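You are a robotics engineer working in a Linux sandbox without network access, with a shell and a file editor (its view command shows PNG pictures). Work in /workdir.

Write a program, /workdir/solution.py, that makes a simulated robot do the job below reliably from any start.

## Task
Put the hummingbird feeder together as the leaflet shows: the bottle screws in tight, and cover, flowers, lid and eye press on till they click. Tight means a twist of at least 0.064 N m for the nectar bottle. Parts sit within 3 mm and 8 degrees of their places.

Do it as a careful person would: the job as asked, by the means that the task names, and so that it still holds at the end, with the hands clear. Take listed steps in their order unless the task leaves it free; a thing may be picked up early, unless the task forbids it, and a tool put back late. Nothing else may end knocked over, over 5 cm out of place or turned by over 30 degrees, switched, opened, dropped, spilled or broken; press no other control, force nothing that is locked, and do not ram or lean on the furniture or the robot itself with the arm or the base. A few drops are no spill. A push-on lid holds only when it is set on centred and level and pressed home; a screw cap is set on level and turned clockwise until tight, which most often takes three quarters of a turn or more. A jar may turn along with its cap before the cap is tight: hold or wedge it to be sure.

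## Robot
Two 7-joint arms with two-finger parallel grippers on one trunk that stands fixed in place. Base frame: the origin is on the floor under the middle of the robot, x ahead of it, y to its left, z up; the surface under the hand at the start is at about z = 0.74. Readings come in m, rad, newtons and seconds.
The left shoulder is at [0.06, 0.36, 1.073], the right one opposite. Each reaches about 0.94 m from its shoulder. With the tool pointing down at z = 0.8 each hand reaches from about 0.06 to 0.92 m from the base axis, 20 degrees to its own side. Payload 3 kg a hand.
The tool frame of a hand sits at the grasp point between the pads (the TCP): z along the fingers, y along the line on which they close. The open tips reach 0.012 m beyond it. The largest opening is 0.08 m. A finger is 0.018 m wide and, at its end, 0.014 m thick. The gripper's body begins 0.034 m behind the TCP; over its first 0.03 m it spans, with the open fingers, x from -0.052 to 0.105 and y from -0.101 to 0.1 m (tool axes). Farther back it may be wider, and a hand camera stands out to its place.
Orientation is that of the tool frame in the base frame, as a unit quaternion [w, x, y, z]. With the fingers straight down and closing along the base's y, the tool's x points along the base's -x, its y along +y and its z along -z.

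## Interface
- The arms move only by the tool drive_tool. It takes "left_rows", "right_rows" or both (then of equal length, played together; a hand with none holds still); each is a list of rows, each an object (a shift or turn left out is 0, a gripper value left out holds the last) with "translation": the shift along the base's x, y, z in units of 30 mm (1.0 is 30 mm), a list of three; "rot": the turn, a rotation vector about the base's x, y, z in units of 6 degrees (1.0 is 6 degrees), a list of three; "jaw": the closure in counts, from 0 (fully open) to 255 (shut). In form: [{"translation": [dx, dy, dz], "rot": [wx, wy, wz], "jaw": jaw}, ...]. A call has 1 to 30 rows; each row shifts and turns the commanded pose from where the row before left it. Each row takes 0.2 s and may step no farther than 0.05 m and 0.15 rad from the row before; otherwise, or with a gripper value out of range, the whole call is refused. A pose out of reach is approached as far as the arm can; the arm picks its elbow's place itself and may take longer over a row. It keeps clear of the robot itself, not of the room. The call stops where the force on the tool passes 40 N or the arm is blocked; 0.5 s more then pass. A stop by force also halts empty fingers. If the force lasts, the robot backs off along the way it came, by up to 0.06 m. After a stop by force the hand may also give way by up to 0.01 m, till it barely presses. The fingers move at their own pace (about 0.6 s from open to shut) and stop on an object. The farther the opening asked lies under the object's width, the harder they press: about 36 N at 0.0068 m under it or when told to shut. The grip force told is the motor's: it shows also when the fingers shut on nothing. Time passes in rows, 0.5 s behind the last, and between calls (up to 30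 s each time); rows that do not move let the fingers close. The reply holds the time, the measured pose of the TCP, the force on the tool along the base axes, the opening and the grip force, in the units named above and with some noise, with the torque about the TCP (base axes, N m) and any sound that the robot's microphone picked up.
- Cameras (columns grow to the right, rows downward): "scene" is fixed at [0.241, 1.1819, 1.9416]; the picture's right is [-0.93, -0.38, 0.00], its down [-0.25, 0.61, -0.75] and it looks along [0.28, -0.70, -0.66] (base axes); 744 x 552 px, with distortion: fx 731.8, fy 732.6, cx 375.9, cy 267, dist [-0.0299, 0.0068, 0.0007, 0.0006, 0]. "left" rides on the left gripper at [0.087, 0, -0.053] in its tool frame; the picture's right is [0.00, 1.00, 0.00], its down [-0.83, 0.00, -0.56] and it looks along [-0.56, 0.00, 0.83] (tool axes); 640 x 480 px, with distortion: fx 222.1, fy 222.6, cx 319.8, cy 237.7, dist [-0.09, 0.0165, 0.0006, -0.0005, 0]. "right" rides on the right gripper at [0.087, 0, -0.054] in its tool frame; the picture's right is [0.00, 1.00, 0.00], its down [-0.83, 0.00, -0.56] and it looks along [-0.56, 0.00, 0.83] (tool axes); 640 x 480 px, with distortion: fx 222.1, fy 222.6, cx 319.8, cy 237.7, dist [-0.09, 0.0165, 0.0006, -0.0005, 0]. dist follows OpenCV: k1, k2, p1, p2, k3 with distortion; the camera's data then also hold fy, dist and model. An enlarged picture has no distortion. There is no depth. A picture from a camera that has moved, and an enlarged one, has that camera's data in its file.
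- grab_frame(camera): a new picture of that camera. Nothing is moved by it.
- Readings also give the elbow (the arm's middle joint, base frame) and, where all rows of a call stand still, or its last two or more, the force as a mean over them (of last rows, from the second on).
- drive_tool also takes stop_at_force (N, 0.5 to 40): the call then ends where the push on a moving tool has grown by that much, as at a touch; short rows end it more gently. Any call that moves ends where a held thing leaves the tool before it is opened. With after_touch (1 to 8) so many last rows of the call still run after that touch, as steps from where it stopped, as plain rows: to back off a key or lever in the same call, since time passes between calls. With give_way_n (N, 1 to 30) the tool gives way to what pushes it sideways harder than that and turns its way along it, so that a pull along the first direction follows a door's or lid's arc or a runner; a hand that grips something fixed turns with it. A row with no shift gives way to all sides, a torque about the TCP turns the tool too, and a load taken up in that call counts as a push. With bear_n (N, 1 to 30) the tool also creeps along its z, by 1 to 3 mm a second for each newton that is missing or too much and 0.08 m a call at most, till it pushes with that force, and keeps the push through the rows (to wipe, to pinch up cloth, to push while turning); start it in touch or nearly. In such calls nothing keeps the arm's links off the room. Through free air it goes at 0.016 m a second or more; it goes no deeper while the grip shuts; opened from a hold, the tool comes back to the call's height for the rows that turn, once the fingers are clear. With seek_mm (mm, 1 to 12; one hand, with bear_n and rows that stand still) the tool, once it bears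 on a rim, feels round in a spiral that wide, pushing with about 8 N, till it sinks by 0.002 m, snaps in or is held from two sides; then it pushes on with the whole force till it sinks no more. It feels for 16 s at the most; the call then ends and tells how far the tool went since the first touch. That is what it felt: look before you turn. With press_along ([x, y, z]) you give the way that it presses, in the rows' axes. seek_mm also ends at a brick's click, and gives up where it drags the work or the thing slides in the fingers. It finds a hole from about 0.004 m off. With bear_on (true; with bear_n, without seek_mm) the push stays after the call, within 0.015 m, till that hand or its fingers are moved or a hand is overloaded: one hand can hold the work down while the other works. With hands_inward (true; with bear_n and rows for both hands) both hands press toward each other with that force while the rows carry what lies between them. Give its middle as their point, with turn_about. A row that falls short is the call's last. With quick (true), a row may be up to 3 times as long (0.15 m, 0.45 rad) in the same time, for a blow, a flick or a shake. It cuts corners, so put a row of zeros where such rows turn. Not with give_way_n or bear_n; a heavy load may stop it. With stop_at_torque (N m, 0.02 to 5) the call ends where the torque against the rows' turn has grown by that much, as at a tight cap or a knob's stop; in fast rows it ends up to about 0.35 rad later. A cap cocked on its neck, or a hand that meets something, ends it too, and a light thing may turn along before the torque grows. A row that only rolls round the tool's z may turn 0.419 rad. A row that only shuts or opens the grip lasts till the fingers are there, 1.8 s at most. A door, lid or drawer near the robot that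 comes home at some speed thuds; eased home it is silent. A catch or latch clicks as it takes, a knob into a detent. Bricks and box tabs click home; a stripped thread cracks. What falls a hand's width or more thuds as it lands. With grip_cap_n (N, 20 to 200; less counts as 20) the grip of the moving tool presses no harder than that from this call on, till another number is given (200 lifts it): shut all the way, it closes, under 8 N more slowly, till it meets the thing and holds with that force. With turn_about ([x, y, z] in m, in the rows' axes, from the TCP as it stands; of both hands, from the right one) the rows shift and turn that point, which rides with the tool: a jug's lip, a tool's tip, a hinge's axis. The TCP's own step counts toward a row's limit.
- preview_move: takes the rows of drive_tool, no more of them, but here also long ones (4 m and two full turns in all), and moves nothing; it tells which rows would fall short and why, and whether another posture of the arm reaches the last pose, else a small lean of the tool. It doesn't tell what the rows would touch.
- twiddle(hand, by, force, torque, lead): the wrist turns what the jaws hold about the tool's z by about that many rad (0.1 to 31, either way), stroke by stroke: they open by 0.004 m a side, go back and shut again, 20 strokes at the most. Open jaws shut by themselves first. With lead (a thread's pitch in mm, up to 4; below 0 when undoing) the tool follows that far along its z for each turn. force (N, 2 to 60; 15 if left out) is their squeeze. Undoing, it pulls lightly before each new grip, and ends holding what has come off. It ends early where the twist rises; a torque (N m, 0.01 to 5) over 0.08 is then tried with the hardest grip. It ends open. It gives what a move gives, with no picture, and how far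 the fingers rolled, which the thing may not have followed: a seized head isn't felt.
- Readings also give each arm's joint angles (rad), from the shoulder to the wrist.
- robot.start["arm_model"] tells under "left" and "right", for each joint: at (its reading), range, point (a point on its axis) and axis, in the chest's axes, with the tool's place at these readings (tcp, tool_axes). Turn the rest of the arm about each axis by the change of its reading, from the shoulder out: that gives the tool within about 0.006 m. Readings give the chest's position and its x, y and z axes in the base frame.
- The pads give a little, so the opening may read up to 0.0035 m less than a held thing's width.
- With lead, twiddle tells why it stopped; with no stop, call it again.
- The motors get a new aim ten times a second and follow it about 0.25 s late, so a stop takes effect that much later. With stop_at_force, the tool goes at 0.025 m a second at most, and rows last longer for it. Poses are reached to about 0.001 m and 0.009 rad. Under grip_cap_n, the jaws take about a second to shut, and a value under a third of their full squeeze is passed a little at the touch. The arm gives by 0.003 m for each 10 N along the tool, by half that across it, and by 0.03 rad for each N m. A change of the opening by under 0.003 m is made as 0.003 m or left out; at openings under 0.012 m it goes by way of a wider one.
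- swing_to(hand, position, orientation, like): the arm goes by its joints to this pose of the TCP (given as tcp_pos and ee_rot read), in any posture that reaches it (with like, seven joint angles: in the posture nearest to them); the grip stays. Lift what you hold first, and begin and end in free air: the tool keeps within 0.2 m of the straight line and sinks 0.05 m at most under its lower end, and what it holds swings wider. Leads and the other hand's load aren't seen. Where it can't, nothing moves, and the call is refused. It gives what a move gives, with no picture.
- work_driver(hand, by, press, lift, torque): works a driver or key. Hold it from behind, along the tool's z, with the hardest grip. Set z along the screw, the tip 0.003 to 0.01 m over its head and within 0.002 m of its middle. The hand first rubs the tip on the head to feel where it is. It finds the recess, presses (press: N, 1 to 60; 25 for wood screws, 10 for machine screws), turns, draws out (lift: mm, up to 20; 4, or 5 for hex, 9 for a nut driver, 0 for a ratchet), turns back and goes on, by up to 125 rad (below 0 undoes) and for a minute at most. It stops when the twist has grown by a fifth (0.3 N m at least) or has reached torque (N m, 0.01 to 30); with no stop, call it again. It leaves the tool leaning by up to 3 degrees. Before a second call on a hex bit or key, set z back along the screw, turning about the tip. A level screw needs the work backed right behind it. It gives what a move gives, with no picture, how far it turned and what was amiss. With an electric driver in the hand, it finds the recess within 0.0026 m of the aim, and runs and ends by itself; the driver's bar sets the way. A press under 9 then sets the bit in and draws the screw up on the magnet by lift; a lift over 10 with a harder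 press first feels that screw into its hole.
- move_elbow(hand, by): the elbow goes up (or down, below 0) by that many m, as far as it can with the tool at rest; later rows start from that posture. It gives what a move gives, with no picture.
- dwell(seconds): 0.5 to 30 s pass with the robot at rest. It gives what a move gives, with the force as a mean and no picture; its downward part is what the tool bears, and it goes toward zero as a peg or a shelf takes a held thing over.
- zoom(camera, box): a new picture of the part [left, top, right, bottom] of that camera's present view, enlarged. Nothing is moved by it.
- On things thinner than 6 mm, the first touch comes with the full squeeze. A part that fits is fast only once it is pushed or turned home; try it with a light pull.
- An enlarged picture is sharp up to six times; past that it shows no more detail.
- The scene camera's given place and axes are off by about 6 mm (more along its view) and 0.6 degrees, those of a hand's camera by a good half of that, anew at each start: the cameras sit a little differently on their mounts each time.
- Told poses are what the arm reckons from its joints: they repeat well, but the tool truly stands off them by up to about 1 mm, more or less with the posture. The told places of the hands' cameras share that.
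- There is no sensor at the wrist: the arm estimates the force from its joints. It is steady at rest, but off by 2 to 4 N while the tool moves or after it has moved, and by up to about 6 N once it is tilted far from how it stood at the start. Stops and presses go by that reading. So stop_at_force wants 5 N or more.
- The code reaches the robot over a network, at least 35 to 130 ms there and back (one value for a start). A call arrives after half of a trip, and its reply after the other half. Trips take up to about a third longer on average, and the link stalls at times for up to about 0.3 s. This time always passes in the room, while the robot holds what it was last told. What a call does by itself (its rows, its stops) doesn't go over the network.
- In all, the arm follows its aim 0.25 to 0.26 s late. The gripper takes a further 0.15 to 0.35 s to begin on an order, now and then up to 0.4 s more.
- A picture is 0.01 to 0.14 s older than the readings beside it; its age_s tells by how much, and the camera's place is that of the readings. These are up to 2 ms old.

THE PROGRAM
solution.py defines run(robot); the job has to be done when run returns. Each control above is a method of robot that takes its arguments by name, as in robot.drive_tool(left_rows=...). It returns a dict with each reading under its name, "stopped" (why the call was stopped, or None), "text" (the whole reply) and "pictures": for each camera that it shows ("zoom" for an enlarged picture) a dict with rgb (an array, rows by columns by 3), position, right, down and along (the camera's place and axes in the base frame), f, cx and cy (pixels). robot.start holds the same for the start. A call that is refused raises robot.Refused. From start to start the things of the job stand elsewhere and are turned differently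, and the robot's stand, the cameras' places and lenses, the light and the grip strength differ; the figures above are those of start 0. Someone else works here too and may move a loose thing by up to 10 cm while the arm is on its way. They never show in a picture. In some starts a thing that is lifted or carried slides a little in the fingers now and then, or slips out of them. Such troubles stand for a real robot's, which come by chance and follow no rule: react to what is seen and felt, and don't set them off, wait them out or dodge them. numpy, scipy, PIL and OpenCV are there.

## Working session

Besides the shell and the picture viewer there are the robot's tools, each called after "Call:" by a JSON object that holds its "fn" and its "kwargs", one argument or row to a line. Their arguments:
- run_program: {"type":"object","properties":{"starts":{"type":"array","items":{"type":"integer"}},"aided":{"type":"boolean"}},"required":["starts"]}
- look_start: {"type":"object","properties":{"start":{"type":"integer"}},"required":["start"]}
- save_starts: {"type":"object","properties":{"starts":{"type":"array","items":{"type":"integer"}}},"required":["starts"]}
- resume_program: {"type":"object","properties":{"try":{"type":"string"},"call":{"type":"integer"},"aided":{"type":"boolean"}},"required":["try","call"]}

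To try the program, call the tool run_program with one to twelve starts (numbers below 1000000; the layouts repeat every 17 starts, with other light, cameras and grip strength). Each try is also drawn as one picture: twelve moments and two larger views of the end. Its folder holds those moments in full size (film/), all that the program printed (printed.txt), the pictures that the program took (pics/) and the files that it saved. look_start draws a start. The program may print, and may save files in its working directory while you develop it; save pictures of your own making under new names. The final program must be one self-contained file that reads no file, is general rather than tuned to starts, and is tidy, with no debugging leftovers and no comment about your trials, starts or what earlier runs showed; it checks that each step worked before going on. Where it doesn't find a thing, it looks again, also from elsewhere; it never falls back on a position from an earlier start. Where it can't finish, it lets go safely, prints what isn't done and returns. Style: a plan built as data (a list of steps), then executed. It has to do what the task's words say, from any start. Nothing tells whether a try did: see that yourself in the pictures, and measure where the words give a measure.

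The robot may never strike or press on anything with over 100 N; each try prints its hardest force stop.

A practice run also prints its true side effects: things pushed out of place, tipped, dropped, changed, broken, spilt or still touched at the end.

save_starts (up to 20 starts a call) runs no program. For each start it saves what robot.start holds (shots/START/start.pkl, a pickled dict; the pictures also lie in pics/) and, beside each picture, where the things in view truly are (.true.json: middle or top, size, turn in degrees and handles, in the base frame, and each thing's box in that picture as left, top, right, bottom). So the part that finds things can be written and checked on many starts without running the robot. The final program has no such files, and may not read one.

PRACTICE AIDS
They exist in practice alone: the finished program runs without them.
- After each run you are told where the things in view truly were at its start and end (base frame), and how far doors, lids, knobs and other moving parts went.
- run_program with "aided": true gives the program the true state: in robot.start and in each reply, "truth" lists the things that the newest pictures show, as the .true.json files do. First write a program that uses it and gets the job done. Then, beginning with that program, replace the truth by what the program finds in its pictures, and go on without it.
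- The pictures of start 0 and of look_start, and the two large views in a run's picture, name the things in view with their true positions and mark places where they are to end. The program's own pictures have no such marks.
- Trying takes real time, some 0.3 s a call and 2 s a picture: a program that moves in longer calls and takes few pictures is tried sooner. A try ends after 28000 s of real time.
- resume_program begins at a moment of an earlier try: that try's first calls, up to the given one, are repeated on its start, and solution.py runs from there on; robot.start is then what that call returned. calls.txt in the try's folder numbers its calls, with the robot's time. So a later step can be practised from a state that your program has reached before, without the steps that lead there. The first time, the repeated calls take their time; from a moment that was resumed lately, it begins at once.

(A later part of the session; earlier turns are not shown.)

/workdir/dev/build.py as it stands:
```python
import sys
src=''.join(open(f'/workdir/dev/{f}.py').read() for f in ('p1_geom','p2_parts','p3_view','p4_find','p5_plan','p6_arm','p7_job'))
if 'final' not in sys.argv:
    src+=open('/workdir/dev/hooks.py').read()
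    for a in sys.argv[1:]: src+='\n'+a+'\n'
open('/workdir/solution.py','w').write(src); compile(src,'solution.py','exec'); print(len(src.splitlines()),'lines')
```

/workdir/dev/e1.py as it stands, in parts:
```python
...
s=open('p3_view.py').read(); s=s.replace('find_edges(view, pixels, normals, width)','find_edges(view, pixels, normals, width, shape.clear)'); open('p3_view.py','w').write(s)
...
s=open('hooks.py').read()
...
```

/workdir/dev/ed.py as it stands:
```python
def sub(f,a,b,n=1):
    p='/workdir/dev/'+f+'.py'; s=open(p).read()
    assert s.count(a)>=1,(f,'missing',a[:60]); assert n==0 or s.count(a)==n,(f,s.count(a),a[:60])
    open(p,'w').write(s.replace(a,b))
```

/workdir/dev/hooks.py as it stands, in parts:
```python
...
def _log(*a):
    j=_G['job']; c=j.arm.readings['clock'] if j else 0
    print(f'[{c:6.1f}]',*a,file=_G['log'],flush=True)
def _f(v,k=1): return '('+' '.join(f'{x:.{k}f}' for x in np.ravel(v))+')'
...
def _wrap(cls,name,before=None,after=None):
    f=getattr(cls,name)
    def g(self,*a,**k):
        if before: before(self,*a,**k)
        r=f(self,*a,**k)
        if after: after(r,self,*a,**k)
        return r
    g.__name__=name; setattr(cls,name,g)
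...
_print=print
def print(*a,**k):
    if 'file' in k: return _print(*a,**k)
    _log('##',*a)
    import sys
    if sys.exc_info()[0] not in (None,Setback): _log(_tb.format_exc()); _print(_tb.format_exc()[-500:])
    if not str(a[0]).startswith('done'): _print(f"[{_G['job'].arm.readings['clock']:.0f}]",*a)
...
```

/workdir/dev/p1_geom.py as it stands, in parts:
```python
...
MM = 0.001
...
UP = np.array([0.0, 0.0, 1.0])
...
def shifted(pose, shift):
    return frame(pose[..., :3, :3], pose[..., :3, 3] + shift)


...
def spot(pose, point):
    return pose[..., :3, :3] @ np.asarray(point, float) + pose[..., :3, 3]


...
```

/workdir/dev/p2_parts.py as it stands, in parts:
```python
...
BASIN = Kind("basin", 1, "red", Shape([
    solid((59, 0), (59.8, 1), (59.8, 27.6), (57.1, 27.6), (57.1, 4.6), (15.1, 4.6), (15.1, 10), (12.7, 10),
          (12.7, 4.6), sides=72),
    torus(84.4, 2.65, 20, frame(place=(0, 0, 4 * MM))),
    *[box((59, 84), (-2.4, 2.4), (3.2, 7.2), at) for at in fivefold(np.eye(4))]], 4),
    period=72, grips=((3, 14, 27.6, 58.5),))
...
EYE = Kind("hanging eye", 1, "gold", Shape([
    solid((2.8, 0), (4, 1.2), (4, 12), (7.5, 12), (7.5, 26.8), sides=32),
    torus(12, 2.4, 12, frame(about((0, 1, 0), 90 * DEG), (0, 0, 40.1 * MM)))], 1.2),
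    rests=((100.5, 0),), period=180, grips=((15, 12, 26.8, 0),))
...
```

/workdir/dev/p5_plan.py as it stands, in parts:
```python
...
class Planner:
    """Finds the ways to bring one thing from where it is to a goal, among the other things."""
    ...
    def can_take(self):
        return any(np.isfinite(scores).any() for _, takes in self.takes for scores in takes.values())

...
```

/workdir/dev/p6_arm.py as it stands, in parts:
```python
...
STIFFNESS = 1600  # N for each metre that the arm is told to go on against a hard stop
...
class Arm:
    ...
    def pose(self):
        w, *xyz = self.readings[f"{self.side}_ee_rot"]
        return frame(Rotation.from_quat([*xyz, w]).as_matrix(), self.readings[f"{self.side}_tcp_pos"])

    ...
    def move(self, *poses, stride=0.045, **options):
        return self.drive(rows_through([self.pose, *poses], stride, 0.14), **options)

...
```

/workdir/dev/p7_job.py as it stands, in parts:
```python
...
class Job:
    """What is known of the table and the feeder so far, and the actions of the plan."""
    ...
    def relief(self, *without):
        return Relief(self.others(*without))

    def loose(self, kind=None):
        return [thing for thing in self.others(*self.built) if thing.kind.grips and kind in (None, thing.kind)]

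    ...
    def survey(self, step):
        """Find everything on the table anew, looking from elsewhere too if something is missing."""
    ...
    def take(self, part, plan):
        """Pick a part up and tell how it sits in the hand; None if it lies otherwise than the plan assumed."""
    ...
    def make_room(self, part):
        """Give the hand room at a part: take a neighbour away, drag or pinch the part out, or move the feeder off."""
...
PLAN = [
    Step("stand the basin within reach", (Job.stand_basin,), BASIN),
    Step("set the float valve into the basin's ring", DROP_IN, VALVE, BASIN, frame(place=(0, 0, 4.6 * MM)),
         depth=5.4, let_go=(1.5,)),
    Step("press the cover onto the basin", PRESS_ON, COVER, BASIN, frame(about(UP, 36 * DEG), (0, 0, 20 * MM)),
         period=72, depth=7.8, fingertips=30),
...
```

```bash
cd /workdir/dev; cat p4_find.py
```

```text
# ---------------------------------------------------------------- finding things

LIKELY, SURE = 0.45, 0.55  # shares of a thing's outline that have to lie on edges of the picture


@dataclass(eq=False)
class Thing:
    kind: Kind
    pose: np.ndarray
    support: float = 0.0

    @property
    def middle(self):
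        return spot(self.pose, self.kind.shape.middle)

    @property
    def tilt(self):
        return angle_between(self.pose[:3, 2], UP)

    @property
    def points(self):
        return apply(self.pose, self.kind.shape.points)


class Relief:
    """The height of the things over each spot of the table, and the room that points have over it."""

    CELL = 1.5 * MM
    CORNER = np.array([0.39, -0.75])
    SIZE = np.array([560, 1000])
    MARGINS = np.array([0, 1.5, 3, 4.5, 6, 9, 12, 18, 27]) * MM

    def __init__(self, things):
        self.heights = np.zeros(self.SIZE, np.float32)
        self.grown = {}
        for thing in things:
            skin = apply(thing.pose, thing.kind.shape.skin)
            np.maximum.at(self.heights, self.cells(skin), skin[:, 2].astype(np.float32))
        self.heights = cv2.morphologyEx(self.heights, cv2.MORPH_CLOSE, np.ones((2, 2)))

    def cells(self, points):
        index = np.clip(((points[..., :2] - self.CORNER) / self.CELL).astype(int), 0, self.SIZE - 1)
        return index[..., 0], index[..., 1]

    def height(self, points, margin=0.0):
        """The height of the highest thing within the margin of each point; 0 over the bare table."""
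        cells = round(margin / self.CELL)
        if cells not in self.grown:
            disc = cv2.getStructuringElement(cv2.MORPH_ELLIPSE, (2 * cells + 1,) * 2)
            self.grown[cells] = cv2.dilate(self.heights, disc)
        return self.grown[cells][self.cells(points)]

    def room(self, points, most):
        """The distance, up to `most`, that each set of points (along the last axis but one) keeps from the things."""
        room = np.full(points.shape[:-1], most)
        close = np.nonzero(points[..., 2] < self.height(points, most) + most)
        for margin in self.MARGINS[self.MARGINS < most - 1e-6][::-1]:
            room[close] = margin
            still = points[close][:, 2] < self.height(points[close], margin) + margin
            close = tuple(index[still] for index in close)
        room[close] = -MM
        return room.min(-1)


def resting(shape, rotation, place):
    """The pose with this rotation that has its middle over `place` and its lowest point at that height."""
    pose = frame(rotation, place - rotation @ shape.middle * [1, 1, 0])
    return shifted(pose, -UP * (shape.points @ rotation[2]).min())


def rest_poses(kind, place):
    """The ways in which a thing can lie at a place, close enough to each other for a fit to begin."""
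    step = min(15, 6 * MM / kind.shape.radius / DEG)
    for tilt, spin in kind.rests:
        span = kind.period if tilt % 180 == 0 else 360
        for angle in np.linspace(0, span, max(1, round(span / step)), endpoint=False):
            yield resting(kind.shape, about(UP, angle * DEG) @ about((0, 1, 0), tilt * DEG) @ about(UP, spin * DEG),
                          place)


def spun(pose, period, step):
    """The pose turned about its own axis in steps through a period (degrees), half of it to either side."""
    count = period // (2 * step)
    return pose @ frame(about(UP, np.arange(-count, count + 1) * step * DEG))


def turned_like(pose, other, period):
    """The pose turned about its own axis by the multiple of `period` degrees (0: any turn) nearest to the other."""
    angle = heading(pose[:3, :3].T @ other[:3, 0])
    return pose @ frame(about(UP, angle - wrap(angle, period * DEG) if period else angle))


def best_views(views, shape, place, most=3):
    """Of each viewpoint the picture that shows most of a thing, best first."""
    ring = place + min(shape.radius, 0.06) * level(np.arange(8) * np.pi / 4)
    worth = {view: view.shows(ring).mean() ** 3 * view.focal[0] / norm(view.eye - place) ** 2 for view in views}
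    chosen = []
    for view in sorted(views, key=worth.get, reverse=True):
        if worth[view] >= 0.15 * max(worth.values()) and all(norm(view.eye - v.eye) > 0.02 for v in chosen):
            chosen.append(view)
    return chosen[:most]


def miscoloured(thing, views, others):
    """Whether a thing is not as red as it should be, or a flower's yellow centre is not where it should be."""
    votes, colour = [], thing.kind.colour
    for view in views if colour in ("white", "gold", "red") else ():
        skin = apply(thing.pose, thing.kind.shape.skin[::len(thing.kind.shape.skin) // 400])
        seen = view.shows(skin) & unhidden(skin, view.eye, others)
        if seen.mean() < 0.4:
            continue
        pixels = view.project(thing.middle + 0.85 * (skin[seen] - thing.middle))
        red, warm = -np.diff(np.log(sample(view.smooth(0.9), pixels[None])[0] + 8)).T
        facing = dot(unit(view.eye - thing.middle), thing.pose[:3, 2]) if thing.kind is FLOWER else -1
        if colour == "red":
            votes.append(np.percentile(red, 85) < 0.4)
        elif np.percentile(red, 30) > 0.7:
            votes.append(True)
        elif colour == "white" and abs(facing) > 0.4 and seen.mean() > 0.9:
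            votes.append((np.percentile(warm, 97) - np.percentile(warm, 20) > 0.35) != (facing > 0))
    return bool(votes) and all(votes)


def right_way_up(valve, views, others):
    """The float valve as it was fitted or with its ends swapped, which only its chamfer may tell apart."""
    _, low, high, _ = VALVE.grips[0]
    swapped = Thing(VALVE, valve.pose @ frame(about((1, 0, 0), np.pi), UP * (low + high) * MM))
    ray = valve.middle - views[0].eye
    swapped.pose = shifted(swapped.pose, ray / ray[2] * (valve.points[:, 2].min() - swapped.points[:, 2].min()))
    kept, other = (refine(VALVE.shape, thing.pose, views, (2, 2, 1, 3, 3, 3), (1, 0.6, 0.4, 0.3), others=others)
                   for thing in (valve, swapped))
    if other.surplus > kept.surplus + 2 and other.support > LIKELY:
        return Thing(VALVE, other.pose, valve.support + max(other.support - kept.support, 0))
    return valve


def search_steps(shape, spread):
    """How finely to search for a shape: the grain, the shifts along one axis and the reaches of its fit."""
    grain = np.clip(shape.radius / 14, 1.2 * MM, 5 * MM)
    return (grain, np.linspace(-spread, spread, 2 * round(spread / grain) + 1),
            [max(grain / MM * share, 0.3) for share in (1.3, 0.9, 0.6, 0.35, 0.2)])


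def locate(kind, poses, views, spread, others=(), rise=0.0, lean=0.5, sag=1.0):
    """Fit a thing that lies within `spread` of one of the poses, or up to `rise` above it.

    The middle one of the poses is the likeliest. The thing may also lean by about `lean` degrees and
    stand about `sag` mm higher or lower.
    """
    shape, fits = kind.shape, []
    grain, steps, reaches = search_steps(shape, spread)
    shifts = grid(steps, steps, np.arange(0, rise + 1e-6, 1.5 * grain))
    for pose in [poses[len(poses) // 2], *scan(shape, poses, shifts, views, grain, others, keep=6)]:
        match = refine(shape, pose, views, (5, 5, sag, lean, lean, 10), reaches, others=others)
        here, expected = spot(match.pose, shape.middle), spot(pose, shape.middle)
        afloat = abs(here[2] - expected[2]) - 0.01 * norm(views[0].eye - here) - rise
        fits.append(Thing(kind, match.pose, match.support - 0.1 * max(afloat / MM, 0)))
        if miscoloured(fits[-1], views, others):
            fits[-1].support /= 2
    best = max(fits, key=lambda fit: fit.support)
    if best.support < 0.3 or miscoloured(best, views, others):
        return best
    if 20 * DEG < best.tilt < 170 * DEG:
        spins, slack, reaches = np.arange(0, 72 if kind is FLOWER else 1, 12), (2, 2, sag, 3, 3, 3), reaches[1:]
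    else:
        spins, slack, reaches = [-8, -4, 4, 8] * bool(kind.period), (2, 2, sag / 3, lean / 3, lean / 3, 2), reaches[3:]
    for pose in [best.pose @ frame(about(UP, spin * DEG)) for spin in spins]:
        match = refine(shape, pose, views, slack, reaches, others=others)
        if match.support > best.support + 0.01:
            best = Thing(kind, match.pose, match.support)
    return right_way_up(best, views, others) if kind is VALVE else best


class Overview:
    """Wide pictures of the table laid on one grid, to tell where its edges are and where things may be."""

    CELL = 2.5 * MM
    XS, YS = np.arange(0.42, 1.02, CELL), np.arange(-0.72, 0.72, CELL)

    def __init__(self, views):
        self.views = views
        tone, seen = self.blend(lambda view, pixels, free: np.log(sample(view.smooth(0.9), pixels)[..., 1] + 8), 0)
        tone = np.ma.masked_where(seen < 0.5, tone)
        rise = np.ma.median((np.roll(tone, -2, 0) - np.roll(tone, 2, 0))[:, np.abs(self.YS) < 0.35], 1)
        near = self.XS[np.where(self.XS < 0.65, rise.filled(0), 0)[2:].argmax() + 2]
        rows = (self.XS > near + 0.02) & (self.XS < near + 0.3)
        rise = np.ma.median((np.roll(tone, -2, 1) - np.roll(tone, 2, 1))[rows], 0).filled(0)
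        sides = []
        for sign in (-1, 1):
            step = np.where((sign * self.YS > 0.3) & (sign * self.YS < 0.66), -sign * rise, 0)
            sides.append(self.YS[step.argmax()] if step.max() > 0.25 else sign * 0.64)
        self.low, self.high = np.array([near, sides[0]]), np.array([self.XS[-1], sides[1]])

    def inset(self, points):
        """How far points lie inside the table's edges."""
        return np.minimum(points[..., :2] - self.low, self.high - points[..., :2]).min(-1)

    def points(self, height):
        return grid(self.XS, self.YS, [TABLE + height]).reshape(len(self.XS), len(self.YS), 3)

    def blend(self, cue, height, masked=()):
        points = self.points(height)
        total, count = np.zeros(points.shape[:2]), np.full(points.shape[:2], 1e-3)
        for view in self.views:
            pixels = view.project(points)
            inside = ((pixels > 0) & (pixels < view.size - 1)).all(-1)
            total += cue(view, pixels, inside) * inside * sample(view.free_of(masked), pixels)
            count += inside * sample(view.free_of(()), pixels)
            view.cache.clear()
        return total / count, count

    def likely_places(self, kind, known, relief):
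        """Places whose colour stands out as this kind of thing would, best first."""
        size = 0.4 * min(kind.shape.radius, 0.075) / self.CELL
        points = self.points(0.016)
        inset = self.inset(points)
        covered = cv2.erode((relief.height(points) > 0).astype(np.uint8), np.ones((5, 5)))

        def cue(view, pixels, inside):
            if kind.colour == "clear":
                return norm(sample(view.edges(2), pixels)) * (inset > 0.012)
            tones = sample(view.smooth(0.9), pixels) + 8
            bare = inside & (inset > 0.01)
            r, g, b = np.moveaxis(tones / np.median(tones[bare] if bare.any() else tones[0], axis=0), -1, 0)
            red, warm = (r - g) / (r + g), (g - b) / (g + b)
            if kind.colour == "white":
                grey = bare * (red < 0.03) * (warm < 0.03) * 1.0
                around = cv2.GaussianBlur(g * grey, (0, 0), 3 * size) / (cv2.GaussianBlur(grey, (0, 0), 3 * size) + 1e-6)
                bright = np.clip(np.log(g / (around + 0.01)), 0, 0.4) * (red < 0.1) * (inset > 0)
                return np.maximum(bright, 0.4 * grey * covered)
            return (inset > -0.01) * np.clip({"red": (red - 0.14) / 0.08, "gold": (warm - 0.16) / 0.1,
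                                              "wood": (np.minimum(warm, red + 0.03) - 0.03) / 0.04 * (warm < 0.2)
                                              }[kind.colour], 0, 1)

        masked = [thing for thing in known
                  if thing.kind in (LEAFLET, BOTTLE, EYE) or kind is BOTTLE and thing.kind.grips]
        likeness = self.blend(cue, 0.016, masked)[0]
        score = cv2.GaussianBlur(likeness, (0, 0), size) - 0.6 * cv2.GaussianBlur(likeness, (0, 0), 2 * size)
        peaks = (score >= cv2.dilate(score, np.ones((2 * round(size) + 1,) * 2))) & (score > 0.01) & (inset > -0.01)
        return points[peaks][np.argsort(-score[peaks])]


def clash(thing, others):
    """Whether a thing would take up room that another one has, or be behind the leaflet."""
    shape = thing.kind.shape
    for leaflet in (other for other in others if other.kind is LEAFLET):
        x, y, z = apply(inverse(leaflet.pose), thing.points).T
        if ((x > z * np.tan(LEAFLET_LEAN) + 8 * MM) & (np.abs(y) < 0.2)).any():
            return True
    inner = shape.middle + 0.7 * (shape.skin[::len(shape.skin) // 300] - shape.middle)
    return any(other.kind.shape.holds(apply(inverse(other.pose) @ thing.pose, inner)).mean() > 0.08
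               for other in others if norm(other.middle - thing.middle) < shape.radius + other.kind.shape.radius)


def screens(things, place):
    """The (shape, pose) of the things that may hide something at this place."""
    return [(thing.kind.shape, thing.pose) for thing in things
            if thing.kind is not LEAFLET and norm(thing.middle - place) < thing.kind.shape.radius + 0.1]


def find_leaflet(views):
    shifts = grid(np.arange(-0.12, 0.121, 0.008), np.arange(-0.056, 0.057, 0.008), [0])
    matches = [refine(LEAFLET.shape, pose, views, (15, 15, 1, 0.2, 0.2, 5), (10, 7, 4, 2, 1))
               for y in np.arange(-0.4, 0.41, 0.1)
               for pose in scan(LEAFLET.shape, frame(about(UP, np.arange(-24, 25, 4) * DEG), (0.98, y, TABLE)),
                                shifts, views, 8 * MM, keep=1)]
    best = max(matches, key=lambda match: match.support)
    return Thing(LEAFLET, best.pose, best.support)


def best_fits(fits, counts):
    """The best fits that lie apart from each other, of each kind no more than its count."""
    chosen = []
    for fit in sorted(fits, key=lambda fit: -fit.support):
        if sum(other.kind is fit.kind for other in chosen) < counts[fit.kind] and all(
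                norm(other.middle - fit.middle) > fit.kind.shape.radius for other in chosen):
            chosen.append(fit)
    return chosen


def footing(things):
    """The relief of those things on which another one can come to lie."""
    return Relief([thing for thing in things if thing.kind not in (BOTTLE, EYE, LEAFLET)])


def fit_resting(kind, place, views, known):
    """The best fit of a thing that rests at about this place."""
    spread = (0.8 if kind.shape.clear else 0.45) * kind.shape.radius + 0.5 * (place[2] - TABLE)
    return locate(kind, list(rest_poses(kind, place)), best_views(views, kind.shape, place), spread,
                  screens(known, place), sag=0.3)


def touches(thing, ground):
    return ground.room(thing.points, 4.5 * MM) < 4.5 * MM


def lying_poses(shape, place, shifts, ground):
    """How a long round thing can lie across the ground round a place: poses, and for each the shifts that fit it.

    At each spot and heading it takes the slope at which its middle is lowest.
    """
    skin, poses, fitting = thinned(shape.skin, 6 * MM), [], []
    for yaw in np.arange(0, 360, 6):
        sloped = np.array([resting(shape, about(UP, yaw * DEG) @ about((0, 1, 0), tilt * DEG), np.array([*place[:2], TABLE]))
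                           for tilt in range(55, 126, 5)])
        undersides = [apply(pose, skin[skin[:, :2] @ pose[2, :2] < 0]) for pose in sloped]
        rises = np.array([(ground.height(points + shifts[:, None]) - points[:, 2]).max(1).clip(0) for points in undersides])
        heights = rises + spot(sloped, shape.middle)[:, 2:]
        for pose, rise, lowest in zip(sloped, rises, heights < heights.min(0) + 1.5 * MM):
            if lowest.any():
                poses.append(pose)
                fitting.append(shifts[lowest] + rise[lowest, None] * UP)
    return poses, fitting


def fit_propped(kind, place, views, known):
    """The best fit of a thing that others prop up at about this place, so that it lies otherwise than by itself."""
    def credit(pose):
        thing = Thing(kind, pose)
        rests = (thing.points[:, 2] - np.maximum(ground.height(thing.points, 3 * MM), TABLE)).min() < 4 * MM
        return (0.95 if touches(thing, ground) else 0.85) * (rests and thing.points[:, 2].min() > TABLE - 4 * MM)

    shape, ground, rise = kind.shape, footing(known), (place[2] - TABLE) / 2
    views, others = best_views(views, shape, place), screens(known, place)
    grain, steps, reaches = search_steps(shape, shape.radius + rise)
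    poses = [resting(shape, about(UP, heading(axis)) @ about((0, 1, 0), angle_between(axis, UP)), place - rise * UP)
             for axis in ball(1, 300 if shape.radius > 0.04 else 150)
             if kind is EYE or any(abs(angle_between(axis, UP) / DEG - tilt) < 40 for tilt, _ in kind.rests)]
    shifts, depths, loose = grid(steps, steps, [0]), np.arange(-0.04, 0.025, grain)[:, None], (5, 5, 5, 10, 10, 10)
    starts = []
    for pose in scan(shape, poses, shifts, views[:1], grain, (), 12 if shape.clear else 8, True):
        pose = refine(shape, pose, views[:1], loose, reaches[:3]).pose
        ray = unit(spot(pose, shape.middle) - views[0].eye)
        starts += scan(shape, [pose], depths * ray, views, grain, others, 1 + 2 * shape.clear, True)
    matches = [refine(shape, start, views, loose, reaches, others=others) for start in starts]
    if kind is BOTTLE:
        poses, shifts = lying_poses(shape, place, shifts, ground)
        matches += [refine(shape, start, views, (5, 5, 3, 4, 4, 6), reaches, others=others)
                    for keep, cluttered in ((40, False), (15, True))
                    for start in scan(shape, poses, shifts, views, grain, others, keep, cluttered)]
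    pose = max(matches, key=lambda match: match.support * max(credit(match.pose), 0.8)).pose
    fit = locate(kind, spun(pose, kind.period, 9), views, grain, others, lean=3, sag=2)
    fit.support *= credit(fit.pose)
    return fit


def glint(thing, views):
    """How well, from 0 to 1, the reflections and marks of a clear thing show inside its outline."""
    skin = apply(thing.pose, thing.kind.shape.skin[::len(thing.kind.shape.skin) // 400])
    inside, best = thing.middle + 0.7 * (skin - thing.middle), 0.0
    for view in best_views(views, thing.kind.shape, thing.middle):
        seen = view.shows(inside)
        if seen.mean() > 0.4:
            edges = view.edges(2 * MM * view.scale(thing.middle))
            best = max(best, norm(sample(edges, view.project(inside[seen])[None])).mean())
    return min(best / 0.5, 1)


def gather(kinds, overview, views, known, least, guesses=()):
    """The things of these kinds, all of one colour, that are not among the known ones.

    They are the best fits with the `least` support or more, of those on the table and the guesses.
    """
    def plausible(method, place):
        for fit in (method(kind, place, views, known) for kind in kinds):
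            fit.support *= glint(fit, views) if fit.kind.shape.clear else 1
            if fit.support > least and overview.inset(fit.middle) > -0.005 and not clash(fit, known):
                yield fit

    def beyond_doubt(fit):
        return fit.support > {"white": 0.72, "red": 0.68}.get(fit.kind.colour, SURE) + 0.1 * (fit in guesses)

    missing = {kind: kind.count - sum(thing.kind is kind for thing in known) for kind in kinds}
    kinds, count = [kind for kind in kinds if missing[kind]], sum(missing.values())
    if not count:
        return []
    ground, fits, doubtful = footing(known), [guess for guess in guesses if guess.support > least], 0
    places = [np.array([*place[:2], max(ground.height(place), TABLE)])
              for place in overview.likely_places(kinds[0], known, ground)
              if all(norm((thing.middle - place)[:2]) > 0.012 for thing in known if thing.kind in kinds)]
    for place in places[:10 + 2 * count]:
        if sum(map(beyond_doubt, best_fits(fits, missing))) == count:
            break
        here = list(plausible(fit_resting, place))
        settled = any(beyond_doubt(fit) and not (fit.kind is BOTTLE and touches(fit, ground)) for fit in here)
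        if kinds[0].grips and doubtful < 6 and not settled:
            here += plausible(fit_propped, place)
            doubtful += 1
        fits += here
        for view in views:
            view.cache.clear()
    return best_fits(fits, missing)
```

```bash
cd /workdir; grep -n -A60 "done: press the lid" runs/035_start68/log.txt | cut -c1-200
```

```text
214:[ 741.5] ## done: press the lid onto the bottle
215-[ 756.0]    #89 locate hanging eye n=1 sup=0.77 d=(-0.4 1.2 -1.0) at=(0.6817 -0.0503 0.7461) tilt=101.1 yaw=-20
216-[ 756.0]    #90 locate hanging eye n=29 sup=0.77 d=(-2.0 -5.6 -1.0) at=(0.6817 -0.0503 0.7461) tilt=100.7 yaw=-20
217-[ 764.2]    feel short=2.6 (0.5 1.1 2.2) F (0.8 0.0 4.0)
218-[ 766.3]    ! drive_tool right the force on the tool passed its limit at 40  heard None p (0.6926 -0.0397 0.7674) F (1.0 -1.5 1.3) gap 0.0099
219-[ 768.9]    #91 locate hanging eye n=1 sup=0.77 d=(-6.1 -4.4 -2.0) at=(0.6789 -0.0470 0.7463) tilt=98.9 yaw=-59
220-[ 768.9]    #92 locate hanging eye n=29 sup=0.72 d=(-7.6 -10.7 -1.9) at=(0.6790 -0.0470 0.7459) tilt=99.4 yaw=-44
221-[ 773.7]    #93 locate hanging eye n=1 sup=0.86 d=(-0.2 -0.2 -0.8) at=(0.6788 -0.0471 0.7466) tilt=98.6 yaw=-70
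222-[ 773.7]    #94 locate hanging eye n=29 sup=0.75 d=(-31.9 -31.2 0.6) at=(0.6691 -0.0549 0.7474) tilt=101.5 yaw=-69
223-[ 780.0]    feel short=3.1 (0.7 0.2 3.0) F (-0.8 -0.7 5.0)
224-[ 783.0]    ! drive_tool right the force on the tool passed its limit at 40  heard None p (0.6902 -0.0146 0.7676) F (0.6 -0.2 -0.4) gap 0.0059
225-[ 785.6]    #95 locate hanging eye n=1 sup=0.68 d=(-8.1 -3.3 0.2) at=(0.6740 -0.0207 0.7463) tilt=101.3 yaw=-53
226-[ 785.6]    #96 locate hanging eye n=29 sup=0.82 d=(-10.0 -11.0 -0.3) at=(0.6740 -0.0206 0.7469) tilt=100.8 yaw=-13
227-[ 785.6] take hanging eye at (0.674 -0.021 0.747) tilt 101 right score 3.9 tilts (-11 90) w=0.015 goal (0.591 0.122 0.902) 0
228-[ 791.2]    #97 locate hanging eye n=1 sup=0.86 d=(0.3 0.4 -0.4) at=(0.6743 -0.0202 0.7469) tilt=100.7 yaw=-11
229-[ 791.2]    #98 locate hanging eye n=29 sup=0.86 d=(-1.9 -7.7 -0.2) at=(0.6743 -0.0202 0.7470) tilt=100.7 yaw=-21
230-[ 798.3]    feel short=1.0 (0.6 0.5 0.6) F (0.7 -1.3 0.0)
231-[ 800.3]    hold (-18.0 0.0 7.4) gap 0.0135
232-[ 808.0]    #99 held sup=0.85 d=(0.4 0.3 -0.2) rot=(-1.9 1.1 0.8)
233-[ 808.0]    #100 locate lid n=1 sup=0.78 d=(0.9 -1.3 1.2) at=(0.5923 0.1207 0.8985) tilt=0.0 yaw=48
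234-[ 810.1]    feel short=1.0 (-0.5 0.1 -0.9) F (-0.5 -0.6 2.4)
235-[ 814.0]    feel short=0.5 (0.4 0.2 -0.3) F (-0.9 -0.7 2.0)
236-[ 820.8]    ! out of reach (0.31 1.54 0.36 0.38 1.03 1.96 1.20)
237-[ 831.4]    #101 locate lid n=1 sup=0.86 d=(0.3 -0.3 0.5) at=(0.5926 0.1205 0.8978) tilt=0.2 yaw=46
238-[ 835.6]    settle left (0.6 0.7 -0.1) 0.41
239-[ 837.3]    feel short=1.7 (-0.2 0.5 1.6) F (0.3 -0.3 2.9)
240-[ 841.3]    ! drive_tool right  heard snap p (0.5930 0.1214 0.9639) F (-1.1 -3.2 20.1) gap 0.0
241-[ 842.3]    push 8N/1@65.2 11N/1@65.1 13N/1@65.0 18N/1@64.7 20N/3@63.9 2N/1@64.3 clicked True
242-[ 843.3]    #102 locate lid n=1 sup=0.93 d=(-0.2 0.2 0.6) at=(0.5925 0.1207 0.8979) tilt=0.2 yaw=46
243-[ 843.3]    #103 locate hanging eye n=21 sup=0.79 d=(0.0 -0.1 -0.2) at=(0.5925 0.1206 0.9246) tilt=0.2 yaw=143
244-[ 843.3] ## done: press the eye into the lid
```

```bash
cd /workdir; ls runs | grep -E "start(0|17|34|51|68|85)$"; ls runs/035_start68 | head -20; tail -80 runs/035_start68/calls.txt | cut -c1-220 | head -5; wc -l runs/035_start68/calls.txt
```

```text
017_start0
025_start34
026_start34
027_start34
031_start68
034_start85
035_start68
calls.txt
film
film.png
log.txt
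o001.jpg
o002.jpg
o003.jpg
o004.jpg
o005.jpg
o006.jpg
o007.jpg
o008.jpg
o009.jpg
o010.jpg
o011.jpg
o012.jpg
o013.jpg
o014.jpg
o015.jpg
o016.jpg
483 735.0 s drive_tool
484 736.5 s drive_tool
485 737.3 s drive_tool
486 738.1 s drive_tool
487 738.9 s drive_tool
562 runs/035_start68/calls.txt
```

```bash
cd /workdir/dev; cat >> hooks.py <<'EOF'
ONLYEYE=[0]
_run2=run
def run(robot):
    if not ONLYEYE[0]: return _run2(robot)
    try:
        job=Job(robot); job.survey(PLAN[0]); job.built=[job.loose(BASIN)[0]]
        def tr(r,s,c,**k):
            if c=='drive_tool' and s.pose[2,3]<.775: _log('      ',_f(s.pose[:3,3]*1000),'F',_f(s.force),'gap',s.gap,(r.get('stopped') or '')[:60], [t for t in ([x['centre'] for x in r.get('truth',[]) if 'eye' in x['name']])])
        _wrap(Arm,'call',after=tr)
        eye=job.loose(EYE)[0]
        for _ in range(3):
            ok=Planner(eye,job.relief(eye)).can_take(); print('can take',ok,_f(eye.middle,4),_f(eye.pose[:3,2],2))
            if ok: break
            job.make_room(eye)
    except Exception: _log(_tb.format_exc()); _print(_tb.format_exc()[-700:])
_drag=Job.drag
def drag(self,part,plans):
    _log('   DRAG',len(plans)); return _drag(self,part,plans)
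Job.drag=drag
_wrap(Job,'passable',after=lambda r,s,*a:r.width==0 and _log('   drag plan',r.side,'shift',_f((r.put-r.take)[:3,3]*1000),'y',_f(r.take[:3,1],2),'z',_f(r.take[:3,2],2),'at',_f(r.take[:3,3]*1000)))
EOF
cat > /tmp/e.py <<'EOF'
from ed import sub
sub('p7_job','''        arm.move(shifted(arm.pose, -UP * 4 / STIFFNESS))
        shift = plan.put[:3, 3] - plan.take[:3, 3]
        arm.move(shifted(arm.pose, shift), stride=0.005, stop_at_force=15)
''','''        arm.move(shifted(arm.pose, (plan.put - plan.take)[:3, 3]), stride=0.004, bear_n=6, press_along=[0, 0, -1])
''')
EOF
cp p7_job.py /tmp/p7_before.py; PYTHONPATH=. python /tmp/e.py; python build.py 'ONLYEYE[0]=1'
```

```text
2260 lines
```

Call:
{"fn": "run_program", "kwargs": {
  "starts": [68,85,34],
  "aided": true
}}

```text
start 68: the program ran to its end; ended at 80 s after 49 calls; force stops 0; side effects: none; picture: runs/036_start68/film.png
truly, at the start (base frame, m): feeder basin middle [0.74, 0.09, 0.754], turned -90.0 degrees; float valve middle [0.874, 0.33, 0.751], turned -119.0 degrees; feeder cover middle [0.736, 0.262, 0.757], turned -174.0 degrees; feeder flower middle [0.546, -0.083, 0.752], turned 72.0 degrees; feeder flower middle [0.769, -0.175, 0.752], turned 87.0 degrees; feeder flower middle [0.617, 0.002, 0.752], turned 42.0 degrees; feeder flower middle [0.869, -0.028, 0.752], turned 28.0 degrees; feeder flower middle [0.802, -0.207, 0.752], turned 61.0 degrees; nectar bottle middle [0.758, -0.346, 0.766], turned -48.0 degrees; bottle lid middle [0.57, 0.353, 0.751], turned 38.0 degrees; hanging eye middle [0.681, -0.05, 0.747], turned -111.0 degrees; parts board middle [0.651, -0.146, 0.751], turned -100.0 degrees; parts board middle [0.82, -0.125, 0.751], turned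 -90.0 degrees
truly, at the end (base frame, m): feeder basin middle [0.74, 0.09, 0.754], turned -90.0 degrees; float valve middle [0.874, 0.33, 0.751], turned -119.0 degrees; feeder cover middle [0.736, 0.262, 0.757], turned -174.0 degrees; feeder flower middle [0.546, -0.083, 0.752], turned 72.0 degrees; feeder flower middle [0.769, -0.175, 0.752], turned 87.0 degrees; feeder flower middle [0.617, 0.002, 0.752], turned 42.0 degrees; feeder flower middle [0.869, -0.028, 0.752], turned 28.0 degrees; feeder flower middle [0.802, -0.207, 0.752], turned 61.0 degrees; nectar bottle middle [0.758, -0.346, 0.766], turned -48.0 degrees; bottle lid middle [0.57, 0.353, 0.751], turned 38.0 degrees; hanging eye middle [0.675, -0.02, 0.747], turned -113.0 degrees; parts board middle [0.651, -0.146, 0.751], turned -100.0 degrees; parts board middle [0.82, -0.125, 0.751], turned -90.0 degrees; leaflet middle [1.024, 0.0, 0.873], turned -94.0 degrees
[31] can take False (0.6822 -0.0508 0.7471) (-0.92 0.34 -0.18)
[80] can take True (0.6758 -0.0209 0.7467) (-0.90 0.40 -0.19)

start 85: the program ran to its end; ended at 96 s after 64 calls; force stops 1, the hardest at 40 N; side effects: none; picture: runs/036_start85/film.png
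truly, at the start (base frame, m): feeder basin middle [0.74, 0.09, 0.754], turned -90.0 degrees; float valve middle [0.874, 0.33, 0.751], turned -119.0 degrees; feeder cover middle [0.736, 0.262, 0.757], turned -174.0 degrees; feeder flower middle [0.546, -0.083, 0.752], turned 72.0 degrees; feeder flower middle [0.769, -0.175, 0.752], turned 87.0 degrees; feeder flower middle [0.617, 0.002, 0.752], turned 42.0 degrees; feeder flower middle [0.869, -0.028, 0.752], turned 28.0 degrees; feeder flower middle [0.802, -0.207, 0.752], turned 61.0 degrees; nectar bottle middle [0.758, -0.346, 0.766], turned -48.0 degrees; bottle lid middle [0.57, 0.353, 0.751], turned 38.0 degrees; hanging eye middle [0.681, -0.05, 0.747], turned -111.0 degrees; parts board middle [0.651, -0.146, 0.751], turned -100.0 degrees; parts board middle [0.82, -0.125, 0.751], turned -90.0 degrees
truly, at the end (base frame, m): feeder basin middle [0.74, 0.09, 0.754], turned -90.0 degrees; float valve middle [0.874, 0.33, 0.751], turned -119.0 degrees; feeder cover middle [0.736, 0.262, 0.757], turned -174.0 degrees; feeder flower middle [0.546, -0.083, 0.752], turned 72.0 degrees; feeder flower middle [0.769, -0.175, 0.752], turned 87.0 degrees; feeder flower middle [0.617, 0.002, 0.752], turned 42.0 degrees; feeder flower middle [0.869, -0.028, 0.752], turned 28.0 degrees; feeder flower middle [0.802, -0.207, 0.752], turned 61.0 degrees; nectar bottle middle [0.758, -0.346, 0.766], turned -48.0 degrees; bottle lid middle [0.57, 0.353, 0.751], turned 38.0 degrees; hanging eye middle [0.669, -0.01, 0.747], turned -115.0 degrees; parts board middle [0.651, -0.146, 0.751], turned -100.0 degrees; parts board middle [0.82, -0.125, 0.751], turned -90.0 degrees; leaflet middle [1.024, 0.0, 0.873], turned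 -94.0 degrees
[30] can take False (0.6810 -0.0474 0.7463) (-0.96 0.27 0.07)
[78] can take False (0.6750 -0.0393 0.7463) (-0.90 0.40 -0.18)
[96] can take True (0.6697 -0.0104 0.7468) (-0.89 0.42 -0.18)

start 34: the program ran to its end; ended at 77 s after 49 calls; force stops 1, the hardest at 40 N; side effects: none; picture: runs/036_start34/film.png
truly, at the start (base frame, m): feeder basin middle [0.74, 0.09, 0.754], turned -90.0 degrees; float valve middle [0.874, 0.33, 0.751], turned -119.0 degrees; feeder cover middle [0.736, 0.262, 0.757], turned -174.0 degrees; feeder flower middle [0.546, -0.083, 0.752], turned 72.0 degrees; feeder flower middle [0.769, -0.175, 0.752], turned 87.0 degrees; feeder flower middle [0.617, 0.002, 0.752], turned 42.0 degrees; feeder flower middle [0.869, -0.028, 0.752], turned 28.0 degrees; feeder flower middle [0.802, -0.207, 0.752], turned 61.0 degrees; nectar bottle middle [0.758, -0.346, 0.766], turned -48.0 degrees; bottle lid middle [0.57, 0.353, 0.751], turned 38.0 degrees; hanging eye middle [0.681, -0.05, 0.747], turned -111.0 degrees; parts board middle [0.651, -0.146, 0.751], turned -100.0 degrees
truly, at the end (base frame, m): feeder basin middle [0.74, 0.09, 0.754], turned -90.0 degrees; float valve middle [0.874, 0.33, 0.751], turned -119.0 degrees; feeder cover middle [0.736, 0.262, 0.757], turned -174.0 degrees; feeder flower middle [0.546, -0.083, 0.752], turned 72.0 degrees; feeder flower middle [0.769, -0.175, 0.752], turned 87.0 degrees; feeder flower middle [0.617, 0.002, 0.752], turned 42.0 degrees; feeder flower middle [0.869, -0.028, 0.752], turned 28.0 degrees; feeder flower middle [0.802, -0.207, 0.752], turned 61.0 degrees; nectar bottle middle [0.758, -0.346, 0.766], turned -48.0 degrees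; bottle lid middle [0.57, 0.353, 0.751], turned 38.0 degrees; hanging eye middle [0.675, -0.026, 0.747], turned -112.0 degrees; parts board middle [0.651, -0.146, 0.751], turned -100.0 degrees; parts board middle [0.82, -0.125, 0.751], turned -90.0 degrees; leaflet middle [1.024, 0.0, 0.873], turned -94.0 degrees
[29] can take False (0.6811 -0.0507 0.7464) (-0.90 0.40 -0.20)
[77] can take True (0.6756 -0.0267 0.7465) (-0.92 0.36 -0.18)
```

```bash
cd /workdir; for s in 68 85 34; do echo == $s; grep -v "found\|calibrated\|survey" runs/036_start$s/log.txt | cut -c1-210; done
```

```text
== 68
[  31.3] ## can take False (0.6822 -0.0508 0.7471) (-0.92 0.34 -0.18)
[  31.3]    DRAG 12
[  31.3]    drag plan right shift (0.0 35.0 0.0) y (-0.99 0.16 0.00) z (0.00 0.00 -1.00) at (689.8 -47.4 767.9)
[  66.0]    #1 locate hanging eye n=1 sup=0.86 d=(-0.7 -0.2 -0.6) at=(0.6815 -0.0510 0.7465) tilt=100.5 yaw=-24
[  66.0]    #2 locate hanging eye n=29 sup=0.85 d=(-2.2 -6.6 -0.9) at=(0.6815 -0.0510 0.7463) tilt=100.5 yaw=-21
[  74.1]    ! drive_tool right the force on the tool changed by as much as w heard None p (0.6895 -0.0470 0.7672) F (0.8 0.9 0.2) gap 0.0
[  74.1]        (689.5 -47.0 767.2) F (0.8 0.9 0.2) gap 0.0 stopped in row 6 (right hand): the force on the tool changed [[0.679, -0.05, 0.747]]
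[  74.1]    feel short=2.5 (0.4 0.6 2.3) F (0.8 0.9 0.2)
[  76.5]        (689.4 -11.9 767.5) F (0.0 -0.3 6.0) gap 0.0  [[0.678, -0.018, 0.748]]
[  79.6]    #3 locate hanging eye n=1 sup=0.83 d=(-6.6 -7.0 -0.3) at=(0.6758 -0.0209 0.7467) tilt=101.0 yaw=-20
[  79.6]    #4 locate hanging eye n=29 sup=0.83 d=(-8.2 -13.6 -0.1) at=(0.6758 -0.0209 0.7468) tilt=101.2 yaw=-14
[  79.6] ## can take True (0.6758 -0.0209 0.7467) (-0.90 0.40 -0.19)
== 85
[  30.1] ## can take False (0.6810 -0.0474 0.7463) (-0.96 0.27 0.07)
[  30.1]    DRAG 12
[  30.1]    drag plan right shift (0.0 35.0 0.0) y (-0.95 0.31 0.00) z (0.00 0.00 -1.00) at (689.8 -43.7 765.3)
[  64.6]    #1 locate hanging eye n=1 sup=0.45 d=(0.5 -2.4 0.0) at=(0.6812 -0.0509 0.7484) tilt=86.2 yaw=153
[  64.6]    #2 locate hanging eye n=29 sup=0.76 d=(-0.9 -9.6 -1.0) at=(0.6816 -0.0506 0.7463) tilt=100.4 yaw=-22
[  70.4]    settle left (0.5 -0.7 0.7) 0.57
[  72.3]    ! drive_tool right the force on the tool changed by as much as w heard None p (0.6902 -0.0466 0.7671) F (0.0 -0.3 1.8) gap 0.0
[  72.3]        (690.2 -46.6 767.1) F (0.0 -0.3 1.8) gap 0.0 stopped in row 6 (right hand): the force on the tool changed [[0.679, -0.05, 0.747]]
[  73.6]    ! drive_tool right the force on the tool changed by as much as w heard None p (0.6907 -0.0470 0.7671) F (-0.3 -0.3 1.4) gap 0.0
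[  73.6]        (690.7 -47.0 767.1) F (-0.3 -0.3 1.4) gap 0.0 stopped in row 4 (right hand): the force on the tool changed [[0.679, -0.05, 0.747]]
[  73.6]    feel short=4.8 (0.3 -0.1 4.8) F (-0.3 -0.3 1.4)
[  75.2]    ! drive_tool right the force on the tool passed its limit at 40  heard None p (0.6914 -0.0325 0.7675) F (-0.5 0.0 -0.3) gap 0.0011
[  75.2]        (691.4 -32.5 767.5) F (-0.5 0.0 -0.3) gap 0.0011 stopped in row 6 (right hand): the force on the tool passed  [[0.677, -0.038, 0.747]]
[  78.0]    #3 locate hanging eye n=1 sup=0.79 d=(-8.2 -4.5 -1.1) at=(0.6750 -0.0393 0.7463) tilt=100.1 yaw=-28
[  78.0]    #4 locate hanging eye n=29 sup=0.79 d=(-9.7 -11.0 -1.1) at=(0.6750 -0.0393 0.7463) tilt=100.2 yaw=-28
[  78.0] ## can take False (0.6750 -0.0393 0.7463) (-0.90 0.40 -0.18)
[  78.0]    DRAG 12
[  78.0]    drag plan right shift (0.0 35.0 0.0) y (-0.95 0.31 0.00) z (0.00 0.00 -1.00) at (681.5 -42.2 767.0)
[  82.0]    #5 locate hanging eye n=1 sup=0.83 d=(-0.5 -0.8 -0.3) at=(0.6747 -0.0398 0.7468) tilt=100.7 yaw=-30
[  82.0]    #6 locate hanging eye n=29 sup=0.82 d=(-2.5 -8.5 -0.7) at=(0.6747 -0.0397 0.7465) tilt=100.6 yaw=-26
[  90.0]    ! drive_tool right the force on the tool changed by as much as w heard None p (0.6815 -0.0419 0.7672) F (0.6 -0.4 1.3) gap 0.0
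[  90.0]        (681.5 -41.9 767.2) F (0.6 -0.4 1.3) gap 0.0 stopped in row 5 (right hand): the force on the tool changed [[0.672, -0.038, 0.747]]
[  91.1]        (681.5 -42.6 767.0) F (-0.5 1.2 5.8) gap 0.0  [[0.673, -0.038, 0.747]]
[  91.1]    feel short=3.0 (0.3 0.1 3.0) F (-0.5 1.2 5.8)
[  93.5]        (682.2 -9.7 767.5) F (0.1 -2.9 6.6) gap 0.0  [[0.672, -0.008, 0.748]]
[  96.2]    #7 locate hanging eye n=1 sup=0.79 d=(-6.1 -4.0 -0.5) at=(0.6697 -0.0104 0.7468) tilt=100.6 yaw=-39
[  96.2]    #8 locate hanging eye n=29 sup=0.79 d=(-8.3 -11.9 -0.7) at=(0.6698 -0.0103 0.7466) tilt=100.4 yaw=-41
[  96.2] ## can take True (0.6697 -0.0104 0.7468) (-0.89 0.42 -0.18)
== 34
[  29.4] ## can take False (0.6811 -0.0507 0.7464) (-0.90 0.40 -0.20)
[  29.4]    DRAG 12
[  29.4]    drag plan right shift (0.0 35.0 0.0) y (-0.95 0.31 0.00) z (0.00 0.00 -1.00) at (689.4 -47.9 767.4)
[  63.9]    #1 locate hanging eye n=1 sup=0.73 d=(1.2 2.0 -2.1) at=(0.6815 -0.0503 0.7462) tilt=99.7 yaw=-37
[  63.9]    #2 locate hanging eye n=29 sup=0.72 d=(-1.0 -5.9 -1.4) at=(0.6815 -0.0503 0.7462) tilt=99.7 yaw=-36
[  71.5]        (690.5 -47.3 766.8) F (-1.1 0.5 2.9) gap 0.0  [[0.68, -0.05, 0.747]]
[  71.5]    feel short=2.5 (0.7 0.1 2.4) F (-1.1 0.5 2.9)
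[  73.8]    ! drive_tool right the force on the tool passed its limit at 40  heard None p (0.6915 -0.0214 0.7672) F (-0.9 1.2 -1.0) gap 0.0002
[  73.8]        (691.5 -21.4 767.2) F (-0.9 1.2 -1.0) gap 0.0002 stopped in row 9 (right hand): the force on the tool passed  [[0.678, -0.026, 0.747]]
[  76.7]    #3 locate hanging eye n=1 sup=0.84 d=(-7.9 -3.0 -0.5) at=(0.6756 -0.0267 0.7465) tilt=100.3 yaw=-35
[  76.7]    #4 locate hanging eye n=29 sup=0.83 d=(-9.4 -9.5 -0.6) at=(0.6755 -0.0268 0.7466) tilt=100.5 yaw=-34
[  76.7] ## can take True (0.6756 -0.0267 0.7465) (-0.92 0.36 -0.18)
```

```bash
cd /workdir/dev; cat > /tmp/e.py <<'EOF'
from ed import sub
sub('p5_plan','''    if thing.kind is EYE:
        top = spot(thing.pose, UP * 20 * MM) + UP * 7.5 * MM
''','''    if thing.kind is EYE:  # pressed on its ring it cannot roll
        top = spot(thing.pose, UP * 44 * MM) + UP * 4 * MM
''')
EOF
PYTHONPATH=. python /tmp/e.py; python build.py 'ONLYEYE[0]=1'
```

```text
2260 lines
```

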